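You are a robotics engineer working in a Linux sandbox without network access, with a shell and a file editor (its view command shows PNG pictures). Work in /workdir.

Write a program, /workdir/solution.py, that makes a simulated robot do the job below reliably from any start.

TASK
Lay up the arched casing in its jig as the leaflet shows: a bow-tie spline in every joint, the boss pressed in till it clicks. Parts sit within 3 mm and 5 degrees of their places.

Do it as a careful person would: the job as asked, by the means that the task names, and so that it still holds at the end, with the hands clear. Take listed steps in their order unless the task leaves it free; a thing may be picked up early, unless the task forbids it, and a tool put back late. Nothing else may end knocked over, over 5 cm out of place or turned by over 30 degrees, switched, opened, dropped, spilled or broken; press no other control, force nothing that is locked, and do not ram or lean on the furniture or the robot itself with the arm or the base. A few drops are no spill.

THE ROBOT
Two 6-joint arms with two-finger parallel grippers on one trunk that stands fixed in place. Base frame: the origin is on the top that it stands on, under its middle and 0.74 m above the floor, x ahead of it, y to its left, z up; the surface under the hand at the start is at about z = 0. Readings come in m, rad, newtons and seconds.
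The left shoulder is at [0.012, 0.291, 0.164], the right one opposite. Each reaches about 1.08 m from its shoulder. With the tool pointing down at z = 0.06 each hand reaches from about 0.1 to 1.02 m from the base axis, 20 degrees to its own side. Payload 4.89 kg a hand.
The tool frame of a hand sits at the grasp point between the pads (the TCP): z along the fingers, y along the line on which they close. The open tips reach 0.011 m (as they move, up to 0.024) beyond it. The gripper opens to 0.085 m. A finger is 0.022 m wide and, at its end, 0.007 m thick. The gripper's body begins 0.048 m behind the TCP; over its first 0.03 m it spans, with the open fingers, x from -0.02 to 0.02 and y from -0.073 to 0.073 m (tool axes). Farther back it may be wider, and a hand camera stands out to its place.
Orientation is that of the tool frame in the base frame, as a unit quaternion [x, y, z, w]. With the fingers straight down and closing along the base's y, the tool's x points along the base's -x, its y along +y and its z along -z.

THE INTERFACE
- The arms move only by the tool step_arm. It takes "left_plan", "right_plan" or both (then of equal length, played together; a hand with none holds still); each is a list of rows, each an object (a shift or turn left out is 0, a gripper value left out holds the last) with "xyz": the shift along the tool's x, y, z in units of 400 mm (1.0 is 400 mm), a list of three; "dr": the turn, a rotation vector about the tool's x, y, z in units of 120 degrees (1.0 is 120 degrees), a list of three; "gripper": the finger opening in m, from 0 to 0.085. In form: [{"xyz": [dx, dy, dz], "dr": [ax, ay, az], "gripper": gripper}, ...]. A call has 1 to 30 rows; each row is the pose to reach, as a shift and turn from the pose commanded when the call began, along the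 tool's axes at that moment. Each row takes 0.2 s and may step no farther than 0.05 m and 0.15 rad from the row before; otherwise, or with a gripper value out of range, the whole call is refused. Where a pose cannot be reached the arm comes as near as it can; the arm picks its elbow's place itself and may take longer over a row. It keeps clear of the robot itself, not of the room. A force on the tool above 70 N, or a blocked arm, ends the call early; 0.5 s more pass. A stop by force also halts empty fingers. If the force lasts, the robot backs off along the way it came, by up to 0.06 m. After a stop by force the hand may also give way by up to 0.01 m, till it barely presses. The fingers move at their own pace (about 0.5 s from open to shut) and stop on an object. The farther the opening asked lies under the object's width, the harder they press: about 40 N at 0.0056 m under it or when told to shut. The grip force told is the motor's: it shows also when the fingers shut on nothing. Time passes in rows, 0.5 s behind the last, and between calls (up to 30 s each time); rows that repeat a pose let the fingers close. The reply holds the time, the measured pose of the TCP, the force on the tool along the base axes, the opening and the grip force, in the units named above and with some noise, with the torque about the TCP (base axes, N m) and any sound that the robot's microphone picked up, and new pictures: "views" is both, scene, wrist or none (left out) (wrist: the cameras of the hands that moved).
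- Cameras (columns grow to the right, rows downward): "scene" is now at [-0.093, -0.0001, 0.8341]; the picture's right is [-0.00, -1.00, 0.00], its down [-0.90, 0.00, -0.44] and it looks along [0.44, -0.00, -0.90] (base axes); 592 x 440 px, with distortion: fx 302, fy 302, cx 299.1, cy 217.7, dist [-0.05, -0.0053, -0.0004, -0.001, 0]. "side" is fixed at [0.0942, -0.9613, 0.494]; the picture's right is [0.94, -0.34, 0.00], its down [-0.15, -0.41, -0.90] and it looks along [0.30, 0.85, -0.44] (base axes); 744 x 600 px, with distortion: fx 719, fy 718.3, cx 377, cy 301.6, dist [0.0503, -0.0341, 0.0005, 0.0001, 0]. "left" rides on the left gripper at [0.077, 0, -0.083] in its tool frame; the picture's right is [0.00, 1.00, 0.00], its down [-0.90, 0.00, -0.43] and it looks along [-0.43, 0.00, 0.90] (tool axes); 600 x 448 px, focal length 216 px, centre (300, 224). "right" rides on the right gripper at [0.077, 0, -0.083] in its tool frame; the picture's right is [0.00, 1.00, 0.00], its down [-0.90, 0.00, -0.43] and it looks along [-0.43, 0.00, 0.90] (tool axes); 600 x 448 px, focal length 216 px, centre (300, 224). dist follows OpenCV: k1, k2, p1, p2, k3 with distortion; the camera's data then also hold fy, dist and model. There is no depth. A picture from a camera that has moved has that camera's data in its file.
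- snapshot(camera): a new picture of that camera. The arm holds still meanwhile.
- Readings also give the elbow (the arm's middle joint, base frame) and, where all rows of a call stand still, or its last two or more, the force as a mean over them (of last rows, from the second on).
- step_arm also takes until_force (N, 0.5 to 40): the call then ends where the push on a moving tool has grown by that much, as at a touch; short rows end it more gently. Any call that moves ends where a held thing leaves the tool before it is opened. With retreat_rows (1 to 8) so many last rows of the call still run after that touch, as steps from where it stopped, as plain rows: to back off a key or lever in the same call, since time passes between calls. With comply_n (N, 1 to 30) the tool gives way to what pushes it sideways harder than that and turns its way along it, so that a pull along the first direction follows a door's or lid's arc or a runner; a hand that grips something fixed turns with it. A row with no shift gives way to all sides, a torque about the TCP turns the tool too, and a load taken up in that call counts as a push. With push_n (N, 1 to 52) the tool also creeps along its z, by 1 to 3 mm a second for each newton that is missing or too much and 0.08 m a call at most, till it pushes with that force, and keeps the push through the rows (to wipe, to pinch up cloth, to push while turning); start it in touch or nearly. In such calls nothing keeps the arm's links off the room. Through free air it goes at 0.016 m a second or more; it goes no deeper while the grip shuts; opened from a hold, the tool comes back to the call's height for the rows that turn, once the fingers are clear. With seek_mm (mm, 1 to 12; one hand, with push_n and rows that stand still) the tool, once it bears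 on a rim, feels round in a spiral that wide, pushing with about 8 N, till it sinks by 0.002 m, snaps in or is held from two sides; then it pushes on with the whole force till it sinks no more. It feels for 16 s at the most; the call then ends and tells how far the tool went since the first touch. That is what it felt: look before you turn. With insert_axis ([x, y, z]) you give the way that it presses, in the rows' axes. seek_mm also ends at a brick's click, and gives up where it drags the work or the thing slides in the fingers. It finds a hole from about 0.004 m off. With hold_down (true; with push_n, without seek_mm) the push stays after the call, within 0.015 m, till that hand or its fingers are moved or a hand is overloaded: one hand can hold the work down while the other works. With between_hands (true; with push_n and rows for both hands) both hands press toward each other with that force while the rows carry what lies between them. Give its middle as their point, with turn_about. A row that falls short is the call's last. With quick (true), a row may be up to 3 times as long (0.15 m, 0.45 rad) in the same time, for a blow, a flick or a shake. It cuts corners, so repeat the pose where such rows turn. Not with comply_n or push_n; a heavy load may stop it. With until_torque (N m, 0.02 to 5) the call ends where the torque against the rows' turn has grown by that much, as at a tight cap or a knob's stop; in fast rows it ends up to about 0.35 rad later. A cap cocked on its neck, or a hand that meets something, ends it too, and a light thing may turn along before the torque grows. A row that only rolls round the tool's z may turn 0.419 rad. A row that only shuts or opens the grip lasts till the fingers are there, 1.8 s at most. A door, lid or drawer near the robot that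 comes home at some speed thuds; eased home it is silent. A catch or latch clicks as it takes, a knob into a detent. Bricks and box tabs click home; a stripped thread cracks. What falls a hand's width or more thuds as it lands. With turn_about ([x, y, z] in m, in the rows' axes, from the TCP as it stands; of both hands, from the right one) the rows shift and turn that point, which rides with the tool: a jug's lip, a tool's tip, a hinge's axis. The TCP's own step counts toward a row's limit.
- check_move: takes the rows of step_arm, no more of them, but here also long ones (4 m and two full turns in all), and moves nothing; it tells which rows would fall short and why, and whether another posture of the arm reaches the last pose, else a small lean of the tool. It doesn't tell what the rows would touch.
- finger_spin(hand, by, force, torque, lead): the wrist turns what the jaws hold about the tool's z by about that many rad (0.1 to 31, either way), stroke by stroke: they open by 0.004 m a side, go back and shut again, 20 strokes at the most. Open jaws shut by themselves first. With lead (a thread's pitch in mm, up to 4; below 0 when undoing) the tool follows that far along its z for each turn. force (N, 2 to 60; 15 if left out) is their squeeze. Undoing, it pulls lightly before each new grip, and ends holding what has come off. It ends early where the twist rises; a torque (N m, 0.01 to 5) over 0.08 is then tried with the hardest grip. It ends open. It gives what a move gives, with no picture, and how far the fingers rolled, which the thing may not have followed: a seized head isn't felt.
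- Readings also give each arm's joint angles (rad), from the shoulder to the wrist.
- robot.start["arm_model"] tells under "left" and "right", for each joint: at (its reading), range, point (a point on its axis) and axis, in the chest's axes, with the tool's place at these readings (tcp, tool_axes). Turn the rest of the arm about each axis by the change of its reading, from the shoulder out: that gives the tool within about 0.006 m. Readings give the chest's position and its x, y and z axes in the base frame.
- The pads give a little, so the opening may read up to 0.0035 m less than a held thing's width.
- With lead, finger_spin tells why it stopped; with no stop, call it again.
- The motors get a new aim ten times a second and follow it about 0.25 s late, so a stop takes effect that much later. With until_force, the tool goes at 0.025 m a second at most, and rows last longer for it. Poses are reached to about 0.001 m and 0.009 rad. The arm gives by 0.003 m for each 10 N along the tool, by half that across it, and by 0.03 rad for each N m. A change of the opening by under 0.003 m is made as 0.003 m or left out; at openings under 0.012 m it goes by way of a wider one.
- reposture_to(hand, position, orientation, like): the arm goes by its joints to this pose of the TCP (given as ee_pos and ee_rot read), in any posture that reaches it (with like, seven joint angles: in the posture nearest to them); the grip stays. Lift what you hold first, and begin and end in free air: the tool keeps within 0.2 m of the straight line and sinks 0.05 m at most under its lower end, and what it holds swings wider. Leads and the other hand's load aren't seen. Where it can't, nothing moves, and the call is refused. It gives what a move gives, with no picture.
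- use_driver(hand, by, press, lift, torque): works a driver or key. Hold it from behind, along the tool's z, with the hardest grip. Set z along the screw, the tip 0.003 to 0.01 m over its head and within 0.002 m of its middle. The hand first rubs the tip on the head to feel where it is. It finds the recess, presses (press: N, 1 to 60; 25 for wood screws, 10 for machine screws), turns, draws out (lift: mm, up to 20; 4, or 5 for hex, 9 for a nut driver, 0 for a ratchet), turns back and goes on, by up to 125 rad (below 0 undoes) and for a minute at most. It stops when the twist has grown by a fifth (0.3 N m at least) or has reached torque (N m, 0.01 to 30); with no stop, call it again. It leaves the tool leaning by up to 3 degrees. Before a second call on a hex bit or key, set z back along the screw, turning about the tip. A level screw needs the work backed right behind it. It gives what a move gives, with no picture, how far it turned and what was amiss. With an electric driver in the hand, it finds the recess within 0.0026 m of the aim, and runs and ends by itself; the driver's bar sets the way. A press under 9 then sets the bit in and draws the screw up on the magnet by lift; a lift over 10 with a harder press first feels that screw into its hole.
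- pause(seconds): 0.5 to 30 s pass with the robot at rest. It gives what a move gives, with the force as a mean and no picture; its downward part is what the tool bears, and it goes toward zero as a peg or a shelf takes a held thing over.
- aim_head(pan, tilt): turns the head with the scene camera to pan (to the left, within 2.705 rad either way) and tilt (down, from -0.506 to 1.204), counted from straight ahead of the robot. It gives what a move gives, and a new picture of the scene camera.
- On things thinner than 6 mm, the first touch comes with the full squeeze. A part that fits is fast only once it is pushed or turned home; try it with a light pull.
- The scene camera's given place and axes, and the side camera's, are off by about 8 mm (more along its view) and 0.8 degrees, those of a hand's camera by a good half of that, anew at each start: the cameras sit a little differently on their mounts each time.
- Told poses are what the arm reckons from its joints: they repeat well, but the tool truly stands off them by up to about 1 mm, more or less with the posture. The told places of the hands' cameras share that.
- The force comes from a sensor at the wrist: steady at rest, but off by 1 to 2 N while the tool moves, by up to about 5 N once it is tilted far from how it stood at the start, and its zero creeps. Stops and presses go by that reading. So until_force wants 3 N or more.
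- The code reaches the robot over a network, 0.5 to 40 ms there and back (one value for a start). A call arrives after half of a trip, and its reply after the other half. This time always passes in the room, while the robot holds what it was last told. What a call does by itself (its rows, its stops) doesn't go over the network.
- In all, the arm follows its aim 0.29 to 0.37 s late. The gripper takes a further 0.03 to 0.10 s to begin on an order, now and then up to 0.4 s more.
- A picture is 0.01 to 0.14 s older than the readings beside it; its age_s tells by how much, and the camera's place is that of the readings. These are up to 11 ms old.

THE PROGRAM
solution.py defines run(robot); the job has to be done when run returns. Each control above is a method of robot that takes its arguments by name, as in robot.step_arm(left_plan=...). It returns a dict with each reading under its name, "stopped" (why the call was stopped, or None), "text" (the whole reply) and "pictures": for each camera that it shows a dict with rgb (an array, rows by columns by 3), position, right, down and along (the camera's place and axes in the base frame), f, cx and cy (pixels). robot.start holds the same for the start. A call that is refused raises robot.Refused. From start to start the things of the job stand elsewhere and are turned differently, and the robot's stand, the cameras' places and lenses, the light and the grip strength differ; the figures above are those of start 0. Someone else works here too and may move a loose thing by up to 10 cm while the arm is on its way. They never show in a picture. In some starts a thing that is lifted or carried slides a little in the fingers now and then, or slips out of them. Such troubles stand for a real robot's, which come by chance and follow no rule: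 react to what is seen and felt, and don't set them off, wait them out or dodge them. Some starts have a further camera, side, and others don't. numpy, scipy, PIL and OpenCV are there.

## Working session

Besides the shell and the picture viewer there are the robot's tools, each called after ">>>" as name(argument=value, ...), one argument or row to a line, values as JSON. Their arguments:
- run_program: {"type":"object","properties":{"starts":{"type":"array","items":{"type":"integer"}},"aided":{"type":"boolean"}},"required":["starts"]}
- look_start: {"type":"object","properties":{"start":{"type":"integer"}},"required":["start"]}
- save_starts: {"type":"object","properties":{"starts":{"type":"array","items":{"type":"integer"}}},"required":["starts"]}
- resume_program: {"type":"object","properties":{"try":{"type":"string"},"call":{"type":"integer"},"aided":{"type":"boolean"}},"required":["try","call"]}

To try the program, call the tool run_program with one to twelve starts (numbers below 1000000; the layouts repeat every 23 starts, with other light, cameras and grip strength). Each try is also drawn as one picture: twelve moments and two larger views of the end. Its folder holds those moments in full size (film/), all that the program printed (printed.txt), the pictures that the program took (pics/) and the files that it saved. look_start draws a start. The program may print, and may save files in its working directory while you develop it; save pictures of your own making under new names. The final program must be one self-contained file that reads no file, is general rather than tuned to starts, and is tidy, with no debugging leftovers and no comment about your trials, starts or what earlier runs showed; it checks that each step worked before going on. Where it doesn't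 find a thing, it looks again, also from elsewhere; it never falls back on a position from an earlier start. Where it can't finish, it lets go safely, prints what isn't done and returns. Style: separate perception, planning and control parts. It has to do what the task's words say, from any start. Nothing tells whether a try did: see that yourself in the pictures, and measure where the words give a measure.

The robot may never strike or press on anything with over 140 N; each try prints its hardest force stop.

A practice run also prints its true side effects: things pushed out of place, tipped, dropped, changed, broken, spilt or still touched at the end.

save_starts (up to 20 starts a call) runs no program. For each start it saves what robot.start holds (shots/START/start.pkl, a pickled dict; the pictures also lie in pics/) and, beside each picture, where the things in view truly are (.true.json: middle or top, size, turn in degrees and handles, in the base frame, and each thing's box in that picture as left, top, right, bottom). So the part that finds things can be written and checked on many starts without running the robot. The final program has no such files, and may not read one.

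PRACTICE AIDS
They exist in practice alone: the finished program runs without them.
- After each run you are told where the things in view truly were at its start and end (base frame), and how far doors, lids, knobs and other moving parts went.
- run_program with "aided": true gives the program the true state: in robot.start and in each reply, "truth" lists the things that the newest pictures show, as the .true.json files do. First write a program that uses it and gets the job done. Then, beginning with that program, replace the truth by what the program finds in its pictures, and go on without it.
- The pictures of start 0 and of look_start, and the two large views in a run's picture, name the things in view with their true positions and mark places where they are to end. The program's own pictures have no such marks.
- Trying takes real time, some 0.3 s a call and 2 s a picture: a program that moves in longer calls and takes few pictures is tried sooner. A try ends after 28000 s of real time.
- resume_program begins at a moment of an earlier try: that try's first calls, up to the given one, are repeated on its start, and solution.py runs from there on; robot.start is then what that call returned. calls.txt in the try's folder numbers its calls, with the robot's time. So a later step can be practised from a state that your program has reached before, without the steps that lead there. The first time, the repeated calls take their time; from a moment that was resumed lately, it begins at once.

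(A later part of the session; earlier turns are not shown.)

View /workdir/view/layouts.png

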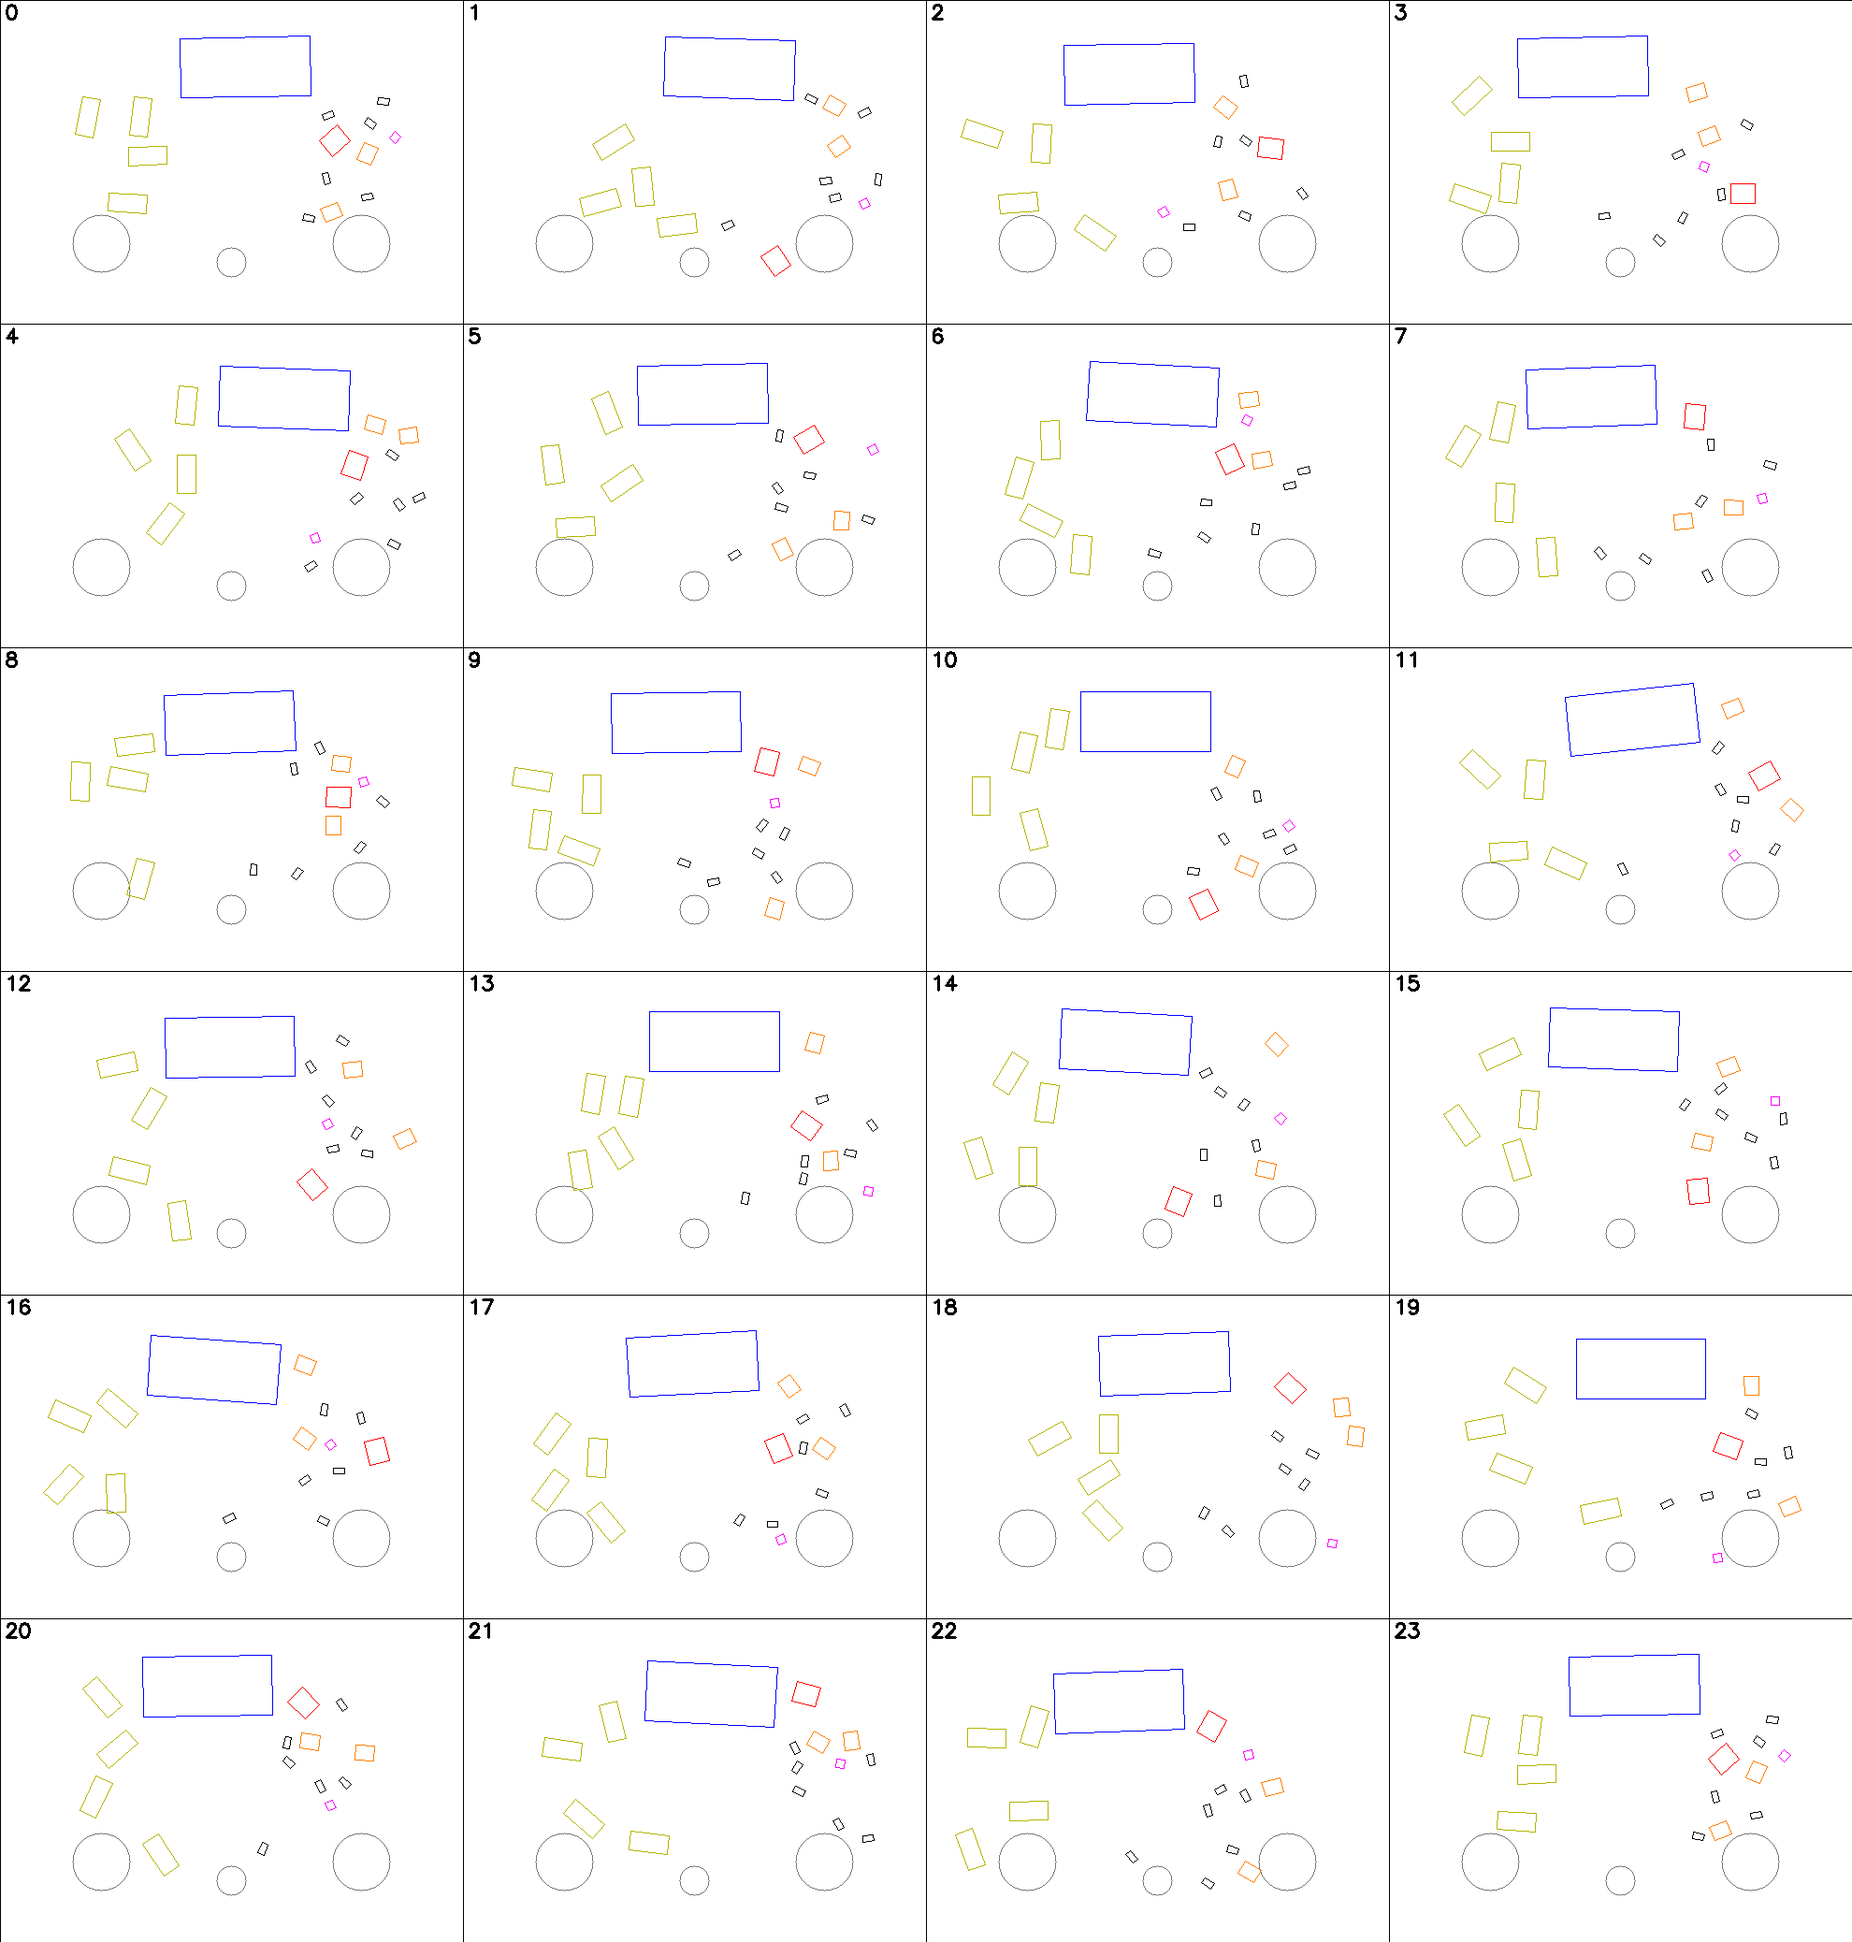

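View /workdir/view/scenes.png

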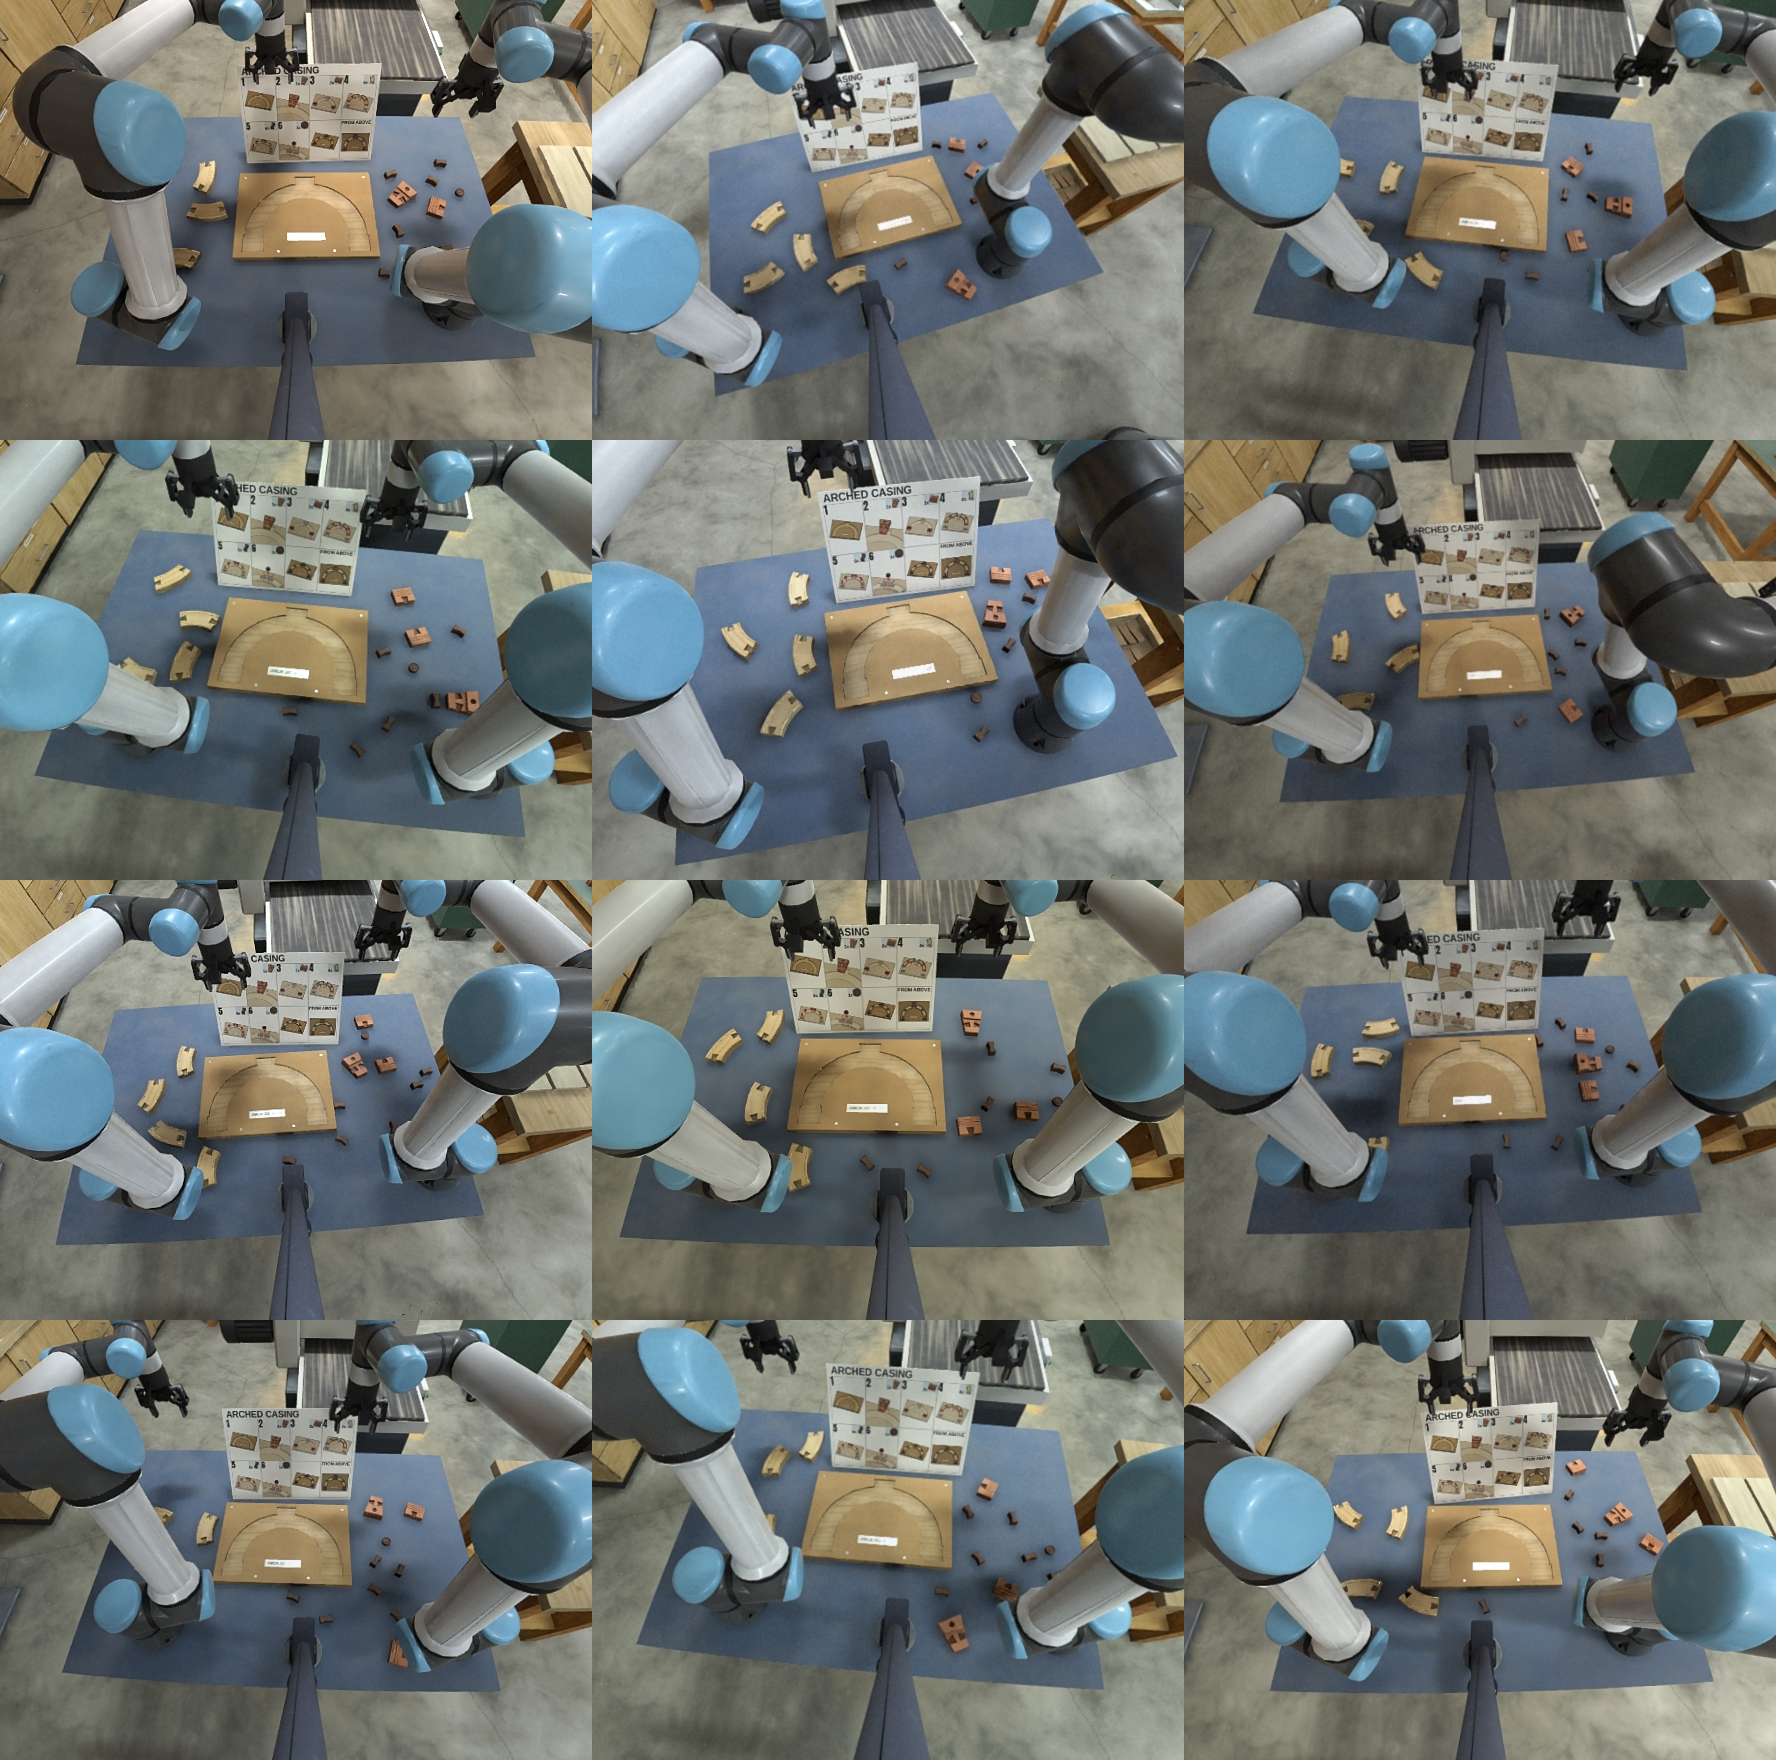

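```bash
cd /workdir; cat > dev/lib0.py <<'E'
import numpy as np, pickle
from scipy.spatial.transform import Rotation as Rot
def down(yaw):
    return Rot.from_euler('z',yaw).as_matrix()@np.diag([-1.,1,-1])
class Bot:
    def __init__(s,robot):
        s.r=robot; s.last=robot.start; s.n=0
    def pose(s,h):
        return np.array(s.last[h+'_ee_pos']),Rot.from_quat(s.last[h+'_ee_rot']).as_matrix()
    def move(s,h,p,R,grip=None,step=0.045,**kw):
        p=np.array(p,float)
        while True:
            p0,R0=s.pose(h)
            d=R0.T@(p-p0); rv=Rot.from_matrix(R0.T@R).as_rotvec()
            n=max(1,int(np.ceil(np.linalg.norm(d)/step)),int(np.ceil(np.linalg.norm(rv)/0.14)))
            rows=[]
            for i in range(1,min(n,30)+1):
                r={'xyz':list(d*i/n/0.4),'dr':list(rv*i/n/np.radians(120))}
                if grip is not None: r['gripper']=grip
                rows.append(r)
            s.last=s.r.step_arm(**{h+'_plan':rows},**kw)
            if n<=30 or s.last['stopped']: break
        p1,R1=s.pose(h)
        print(h,'to',p.round(4),'err',((p1-p)*1000).round(1),np.degrees(Rot.from_matrix(R1@R.T).as_rotvec()).round(2),s.last['stopped'],s.last[h+'_joint angles'],'t',s.last['clock'])
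        return s.last
    def snap(s,cam,name=None):
        r=s.r.snapshot(camera=cam)
        s.n+=1
        pickle.dump(r,open(name or f'snap{s.n:03d}.pkl','wb'))
        return r
E
cat dev/lib0.py > solution.py; cat >> solution.py <<'E'
def run(robot):
    b=Bot(robot)
    print([m for m in dir(robot) if not m.startswith('_')])
    b.move('left',[0.45,0.35,0.35],down(0))
    print(b.last['text'])
    ry=lambda a:Rot.from_euler('y',a,degrees=True).as_matrix()
    # leaflet close-ups
    for y in (-0.15,-0.045,0.06):
        b.move('right',[0.46,y,0.22],ry(-30)@down(0)); b.snap('right')
    for y in (0.09,0.0,-0.09,-0.18):
        b.move('right',[0.52,y,0.17],ry(-30)@down(0)); b.snap('right')
    for y in (-0.18,-0.09,0.0,0.09):
        b.move('right',[0.49,y,0.09],ry(-25)@down(0)); b.snap('right')
    b.move('right',[0.36,-0.04,0.2],down(0)); b.snap('right')
    b.move('right',[0.36,-0.04,0.12],down(0)); b.snap('right')
    b.move('right',[0.44,-0.04,0.07],down(0)); b.snap('right')
    b.move('right',[0.32,-0.17,0.07],down(0)); b.snap('right')
    b.move('right',[0.41,-0.335,0.07],down(0)); b.snap('right')
    b.move('right',[0.42,-0.46,0.06],down(0)); r=b.snap('right')
    print(r['text']); print(r.keys())
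    b.move('right',[0.42,-0.46,0.3],down(0))
    b.move('left',[0.37,0.271,0.06],down(0)); b.snap('left')
    b.move('left',[0.37,0.271,0.2],down(0)); b.snap('left')
    rows=[{'xyz':[0.2/0.4,0,0]},{'xyz':[0.2/0.4,0.15/0.4,0]},{'xyz':[0.2/0.4,0.15/0.4,0.15/0.4]},{'xyz':[-0.9/0.4,0.15/0.4,0.15/0.4]}]
    print(robot.check_move(left_plan=rows))
E
```

```text
(no output)
```

>>> run_program(
  starts=[0],
  aided=true,
)

```text
start 0: the program ran to its end; ended at 29 s after 41 calls; force stops 0; side effects: none; picture: runs/004_start0/film.png
truly, at the start (base frame, m): tapered keystone middle [0.394, -0.335, 0.015], turned -139.0 degrees; reeded impost block middle [0.351, -0.441, 0.011], turned 156.0 degrees; reeded impost block middle [0.162, -0.324, 0.011], turned 111.0 degrees; curved casing segment middle [0.345, 0.271, 0.011], turned 92.0 degrees; curved casing segment middle [0.471, 0.465, 0.011], turned -11.0 degrees; curved casing segment middle [0.471, 0.294, 0.011], turned 173.0 degrees; curved casing segment middle [0.192, 0.336, 0.011], turned -93.0 degrees; bow-tie spline middle [0.143, -0.251, 0.012], turned 169.0 degrees; bow-tie spline middle [0.272, -0.307, 0.012], turned -74.0 degrees; bow-tie spline middle [0.476, -0.314, 0.012], turned -161.0 degrees; bow-tie spline middle [0.212, -0.44, 0.012], turned -169.0 degrees; bow-tie spline middle [0.45, -0.45, 0.012], turned 144.0 degrees; bow-tie spline middle [0.522, -0.493, 0.012], turned 175.0 degrees; round walnut boss middle [0.404, -0.53, 0.01], turned 137.0 degrees; leaflet middle [0.632, -0.045, 0.133], turned -89.0 degrees
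truly, at the end (base frame, m): tapered keystone middle [0.394, -0.335, 0.015], turned -139.0 degrees; reeded impost block middle [0.351, -0.441, 0.011], turned 156.0 degrees; reeded impost block middle [0.162, -0.324, 0.011], turned 111.0 degrees; curved casing segment middle [0.345, 0.271, 0.011], turned 92.0 degrees; curved casing segment middle [0.471, 0.465, 0.011], turned -11.0 degrees; curved casing segment middle [0.471, 0.294, 0.011], turned 173.0 degrees; curved casing segment middle [0.192, 0.336, 0.011], turned -93.0 degrees; bow-tie spline middle [0.143, -0.251, 0.012], turned 169.0 degrees; bow-tie spline middle [0.272, -0.307, 0.012], turned -74.0 degrees; bow-tie spline middle [0.476, -0.314, 0.012], turned -161.0 degrees; bow-tie spline middle [0.212, -0.44, 0.012], turned -169.0 degrees; bow-tie spline middle [0.45, -0.45, 0.012], turned 144.0 degrees; bow-tie spline middle [0.522, -0.493, 0.012], turned 175.0 degrees; round walnut boss middle [0.404, -0.53, 0.01], turned 137.0 degrees; leaflet middle [0.632, -0.045, 0.133], turned -89.0 degrees
 the robot's body; short by 0.123 m and 0.0 rad; no clear posture reaches the last pose from here)", 'left hand would fall short': "row 2, 3, 4 (row 2: the arm would meet the robot's body; short by 0.123 m and 0.0 rad; no clear posture reaches the last pose from here)", 'truth': [{'name': 'tapered keystone', 'centre': [0.394, -0.335, 0.015], 'size': [0.065, 0.079, 0.03], 'yaw': -139.0, 'tilt': 0, 'foot_top_z': [0.0, 0.03]}, {'name': 'reeded impost block', 'centre': [0.351, -0.441, 0.011], 'size': [0.06, 0.048, 0.022], 'yaw': 156.0, 'tilt': 0, 'foot_top_z': [0.0, 0.022]}, {'name': 'reeded impost block', 'centre': [0.162, -0.324, 0.011], 'size': [0.06, 0.048, 0.022], 'yaw': 111.0, 'tilt': 0, 'foot_top_z': [0.0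, 0.022]}, {'name': 'curved casing segment', 'centre': [0.345, 0.271, 0.011], 'size': [0.124, 0.06, 0.022], 'yaw': 92.0, 'tilt': 0, 'foot_top_z': [0.0, 0.022]}, {'name': 'curved casing segment', 'centre': [0.471, 0.465, 0.011], 'size': [0.124, 0.06, 0.022], 'yaw': -11.0, 'tilt': 0, 'foot_top_z': [0.0, 0.022]}, {'name': 'curved casing segment', 'centre': [0.471, 0.294, 0.011], 'size': [0.124, 0.06, 0.022], 'yaw': 173.0, 'tilt': 0, 'foot_top_z': [0.0, 0.022]}, {'name': 'curved casing segment', 'centre': [0.192, 0.336, 0.011], 'size': [0.124, 0.06, 0.022], 'yaw': -93.0, 'tilt': 0, 'foot_top_z': [0.0, 0.022]}, {'name': 'bow-tie spline', 'centre': [0.143, -0.251, 0.012], 'size': [0.02, 0.036, 0.024], 'yaw': 169.0, 'tilt': 0, 'foot_top_z': [0.0, 0.024]}, {'name': 'bow-tie spline', 'centre': [0.272, -0.307, 0.012], 'size': [0.02, 0.036, 0.024], 'yaw': -74.0, 'tilt': 0, 'foot_top_z': [0.0, 0.024]}, {'name': 'bow-tie spline', 'centre': [0.476, -0.314, 0.012], 'size': [0.02, 0.036, 0.024], 'yaw': -161.0, 'tilt': 0, 'foot_top_z': [0.0, 0.024]}, {'name': 'bow-tie spline', 'centre': [0.212, -0.44, 0.012], 'size': [0.02, 0.036, 0.024], 'yaw': -169.0, 'tilt': 0, 'foot_top_z': [0.0, 0.024]}, {'name': 'bow-tie spline', 'centre': [0.45, -0.45, 0.012], 'size': [0.02, 0.036, 0.024], 'yaw': 144.0, 'tilt': 0, 'foot_top_z': [0.0, 0.024]}, {'name': 'bow-tie spline', 'centre': [0.522, -0.493, 0.012], 'size': [0.02, 0.036, 0.024], 'yaw': 175.0, 'tilt': 0, 'foot_top_z': [0.0, 0.024]}, {'name': 'round walnut boss', 'centre': [0.404, -0.53, 0.01], 'size': [0.027, 0.027, 0.02], 'yaw': 137.0, 'tilt': 0, 'foot_top_z': [0.0, 0.02]}, {'name': 'leaflet', 'centre': [0.632, -0.045, 0.133], 'size': [0.42, 0.193, 0.265], 'yaw': -89.0, 'tilt': 0, 'foot_top_z': [0.0, 0.265]}], 'pictures': {}}
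```

```bash
cd /workdir/runs/004_start0; ls . pics | head -90 | tr '\n' ' '; cut -c1-330 printed.txt | head -70; head -c 600 calls.txt; python3 -c "
import cv2,numpy as np,glob,pickle
ims=[pickle.load(open(f'snap{i:03d}.pkl','rb'))['pictures']['right']['rgb'][:,:,::-1] for i in range(1,12)]
ims=[i[::-1,::-1] for i in ims]
cv2.imwrite('/workdir/view/a.png',np.vstack([np.hstack([ims[i] for i in r]) for r in ([3,4,5],[6,10,9],[8,7,1])]))
"
```

```text
.: calls.txt film film.png pics printed.txt snap001.pkl snap002.pkl snap003.pkl snap004.pkl snap005.pkl snap006.pkl snap007.pkl snap008.pkl snap009.pkl snap010.pkl snap011.pkl snap012.pkl snap013.pkl snap014.pkl snap015.pkl snap016.pkl snap017.pkl snap018.pkl snap019.pkl solution.py  pics: 000_left.json 000_left.png 000_right.json 000_right.png 000_scene.json 000_scene.png 000_side.json 000_side.png 003_right.json 003_right.png 006_right.json 006_right.png 008_right.json 008_right.png 010_right.json 010_right.png 012_right.json 012_right.png 014_right.json 014_right.png 017_right.json 017_right.png 019_right.json 019_right.png 021_right.json 021_right.png 023_right.json 023_right.png 025_right.json 025_right.png 028_right.json 028_right.png 030_right.json 030_right.png 032_right.json 032_right.png 034_right.json 034_right.png 037_right.json 037_right.png 039_right.json 039_right.png 043_left.json 043_left.png 045_left.json 045_left.png ['Refused', 'start']
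left to [0.45 0.35 0.35] err [-0.7 -0.3  0. ] [-0.23 -0.23  0.  ] None [-0.169, -0.288, 0.0, 1.806, 1.522, 1.566, -0.169] t 2.5
clock: 2.5
left_ee_pos: [0.4493, 0.3497, 0.35]
left_ee_rot: [0.0, 1.0, -0.002, 0.002]
left_ft_force: [0.0, -0.8, 0.3]
left_wrist_torque: [0.13, 0.01, 0.0]
left_finger_gap: 0.0851
left_gripper_force: 0.0
left_joint angles: [-0.169, -0.288, 0.0, 1.806, 1.522, 1.566, -0.169]
left_elbow: [-0.0579, 0.3931, 0.572]
right_ee_pos: [0.4528, -0.3867, 0.3118]
right_ee_rot: [-0.001, 1.0, -0.002, 0.001]
right_ft_force: [0.6, -0.1, 0.1]
right_wrist_torque: [0.0, 0.1, -0.01]
right_finger_gap: 0.0851
right_gripper_force: 0.0
right_joint angles: [-0.262, -0.288, 0.0, 1.904, 1.618, 1.573, -0.262]
right_elbow: [-0.0551, -0.3819, 0.571]
left joints allow a turn about the tool's z of: [2.793, -3.142]
chest position: [0.0, 0.0, 0.1638]
chest axes: [[1.0, 0.0001, 0.0], [-0.0001, 1.0, 0.0], [0.0, 0.0, 1.0]]
head pan, tilt: [0.0, 1.11]
right to [ 0.46 -0.15  0.22] err [0.  0.3 0.9] [ 0.06 -0.02 -0.22] None [0.419, -0.141, 0.0, 2.25, 2.594, 1.777, 0.372] t 4.3
right to [ 0.46  -0.045  0.22 ] err [-0.6 -0.2 -1.1] [0.05 0.09 0.25] None [0.641, 0.047, 0.0, 2.063, 2.543, 1.873, 0.569] t 5.7
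right to [0.46 0.06 0.22] err [0.7 0.1 0.6] [-0.06  0.09  0.22] None [0.799, 0.239, 0.0, 1.82, 2.44, 1.937, 0.726] t 6.9
right to [0.52 0.09 0.17] err [ 0.1 -0.5 -0.3] [-0.13  0.2  -0.39] None [0.763, 0.424, 0.0, 1.71, 2.524, 1.925, 0.698] t 8.0
right to [0.52 0.   0.17] err [ 0.2 -0.2  0.1] [ 0.36 -0.49 -0.02] None [0.641, 0.281, 0.0, 1.937, 2.662, 1.874, 0.574] t 9.0
right to [ 0.52 -0.09  0.17] err [0.  0.2 0.3] [-0.03 -0.13  0.11] None [0.485, 0.148, 0.0, 2.115, 2.738, 1.808, 0.426] t 10.1
right to [ 0.52 -0.18  0.17] err [ 0.  -0.8  0.3] [-0.14  0.34  0.08] None [0.286, 0.023, 0.0, 2.262, 2.786, 1.712, 0.248] t 11.3
right to [ 0.49 -0.18  0.09] err [0.  0.5 0.3] [-0.22 -0.41 -0.05] None [0.3, 0.145, 0.0, 2.368, 2.937, 1.702, 0.271] t 12.3
right to [ 0.49 -0.09  0.09] err [ 0.2 -0.1 -0.5] [ 0.16  0.4  -0.2 ] None [0.494, 0.251, 0.0, 2.204, 2.84, 1.77, 0.457] t 13.4
right to [0.49 0.   0.09] err [-0.3  0.4  0.2] [-0.16  0.04  0.2 ] None [0.656, 0.37, 0.0, 2.018, 2.74, 1.833, 0.604] t 14.7
right to [0.49 0.09 0.09] err [ 0.5  0.  -0.2] [0.   0.18 0.  ] None [0.775, 0.497, 0.0, 1.796, 2.615, 1.869, 0.728] t 15.7
right to [ 0.36 -0.04  0.2 ] err [-1.2 -0.6 -1.1] [ 0.46 -0.46  0.11] None [0.621, -0.003, 0.0, 1.965, 1.974, 1.569, 0.62] t 17.4
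right to [ 0.36 -0.04  0.12] err [-0.2 -0.1  0.7] [-0.23  0.11  0.11] None [0.623, 0.105, 0.0, 2.073, 2.173, 1.573, 0.621] t 18.4
right to [ 0.44 -0.04  0.07] err [ 0.2 -0.8  0. ] [-0.11  0.11 -0.23] None [0.532, 0.3, 0.0, 1.988, 2.285, 1.573, 0.538] t 19.6
right to [ 0.32 -0.17  0.07] err [-0.4 -0.1 -0.2] [ 0.11 -0.23 -0.34] None [0.386, -0.106, 0.0, 2.456, 2.353, 1.571, 0.391] t 21.1
right to [ 0.41  -0.335  0.07 ] err [ 1.5  0.1 -0.4] [0.34 0.11 0.23] None [-0.145, -0.103, 0.0, 2.45, 2.346, 1.566, -0.15] t 22.7
right to [ 0.42 -0.46  0.06] err [-0.7  0.4  1.4] [-0.11  0.11  0.34] None [-0.487, -0.08, 0.0, 2.463, 2.381, 1.574, -0.492] t 23.9
taken
dict_keys(['stopped', 'text', 'taken', 'truth', 'pictures'])
right to [ 0.42 -0.46  0.3 ] err [ 0.2  1.1 -0.6] [-0.34 -0.11 -0.23] None [-0.483, -0.374, 0.0, 1.991, 1.621, 1.574, -0.48] t 25.9
left to [0.37  0.271 0.06 ] err [-0.5 -0.5  0.4] [0.11 0.   0.  ] None [0.051, -0.129, 0.0, 2.506, 2.377, 1.573, 0.051] t 27.9
left to [0.37  0.271 0.2  ] err [ 0.   0.7 -0.1] [ 0.   -0.23  0.  ] None [0.045, -0.382, 0.0, 2.255, 1.876, 1.571, 0.047] t 29.3
{'stopped': None, 'text': "left hand would fall short: row 2, 3, 4 (row 2: the arm would meet the robot's body; short by 0.123 m and 0.0 rad; no clear posture reaches the last pose from here)", 'left hand would fall short': "row 2, 3, 4 (row 2: the arm would meet the robot's body; short by 0.123 m and 0.0 rad; no clear posture r
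1 2.5 s step_arm
2 4.3 s step_arm
3 4.3 s snapshot
4 5.7 s step_arm
5 5.7 s snapshot
6 6.9 s step_arm
7 7.0 s snapshot
8 8.0 s step_arm
9 8.0 s snapshot
10 9.0 s step_arm
11 9.0 s snapshot
12 10.1 s step_arm
13 10.1 s snapshot
14 11.3 s step_arm
15 11.3 s snapshot
16 12.3 s step_arm
17 12.3 s snapshot
18 13.4 s step_arm
19 13.4 s snapshot
20 14.7 s step_arm
21 14.7 s snapshot
22 15.7 s step_arm
23 15.8 s snapshot
24 17.4 s step_arm
25 17.4 s snapshot
26 18.4 s step_arm
27 18.4 s snapshot
28 19.6 s step_arm
29 19.6 s snapshot
30 21.1 s step_arm
31 21.1 s snapshot
32 22.7 s step_arm
33 22.7 s sn
```

View /workdir/view/a.png

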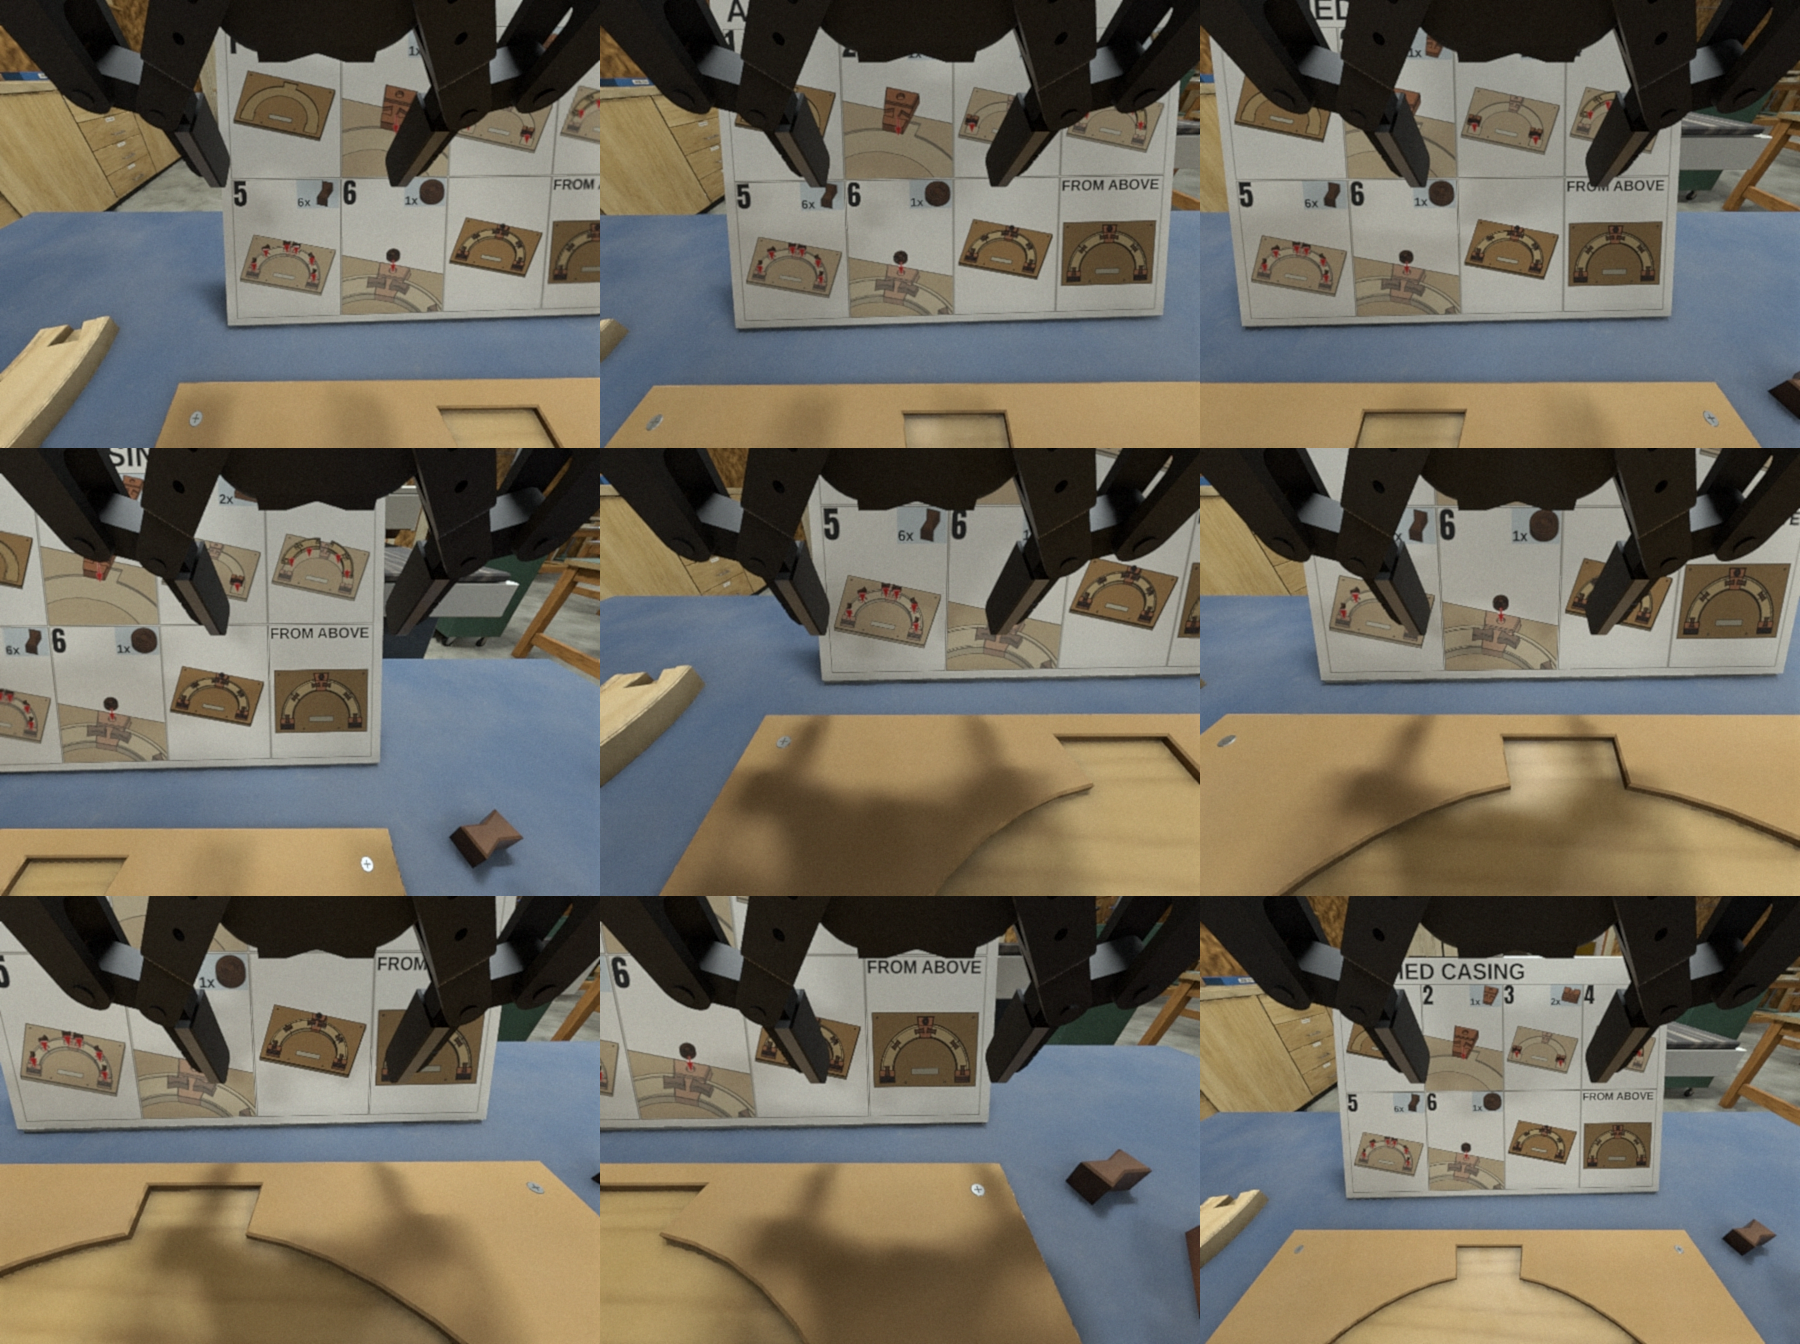

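```bash
cd /workdir/runs/004_start0; python3 -c "
import cv2,numpy as np,glob,pickle
def L(i):
    p=pickle.load(open(f'snap{i:03d}.pkl','rb'))['pictures']; return list(p.values())[0]['rgb'][::-1,::-1,::-1]
def Z(im,x,y,w,h): return cv2.resize(im[y:y+h,x:x+w],(600,480),interpolation=cv2.INTER_CUBIC)
t=[Z(L(8),260,105,125,100),Z(L(7),265,75,125,100),Z(L(11),220,110,125,100),Z(L(5),240,75,125,100),Z(L(6),245,75,125,100),Z(L(9),245,105,125,100)]
cv2.imwrite('/workdir/view/a.png',np.vstack([np.hstack(t[:3]),np.hstack(t[3:])]))
cv2.imwrite('/workdir/view/b.png',np.vstack([np.hstack([L(i) for i in r]) for r in ([12,13,14],[15,16,17],[18,19,19])]))
"
```

```text
(no output)
```

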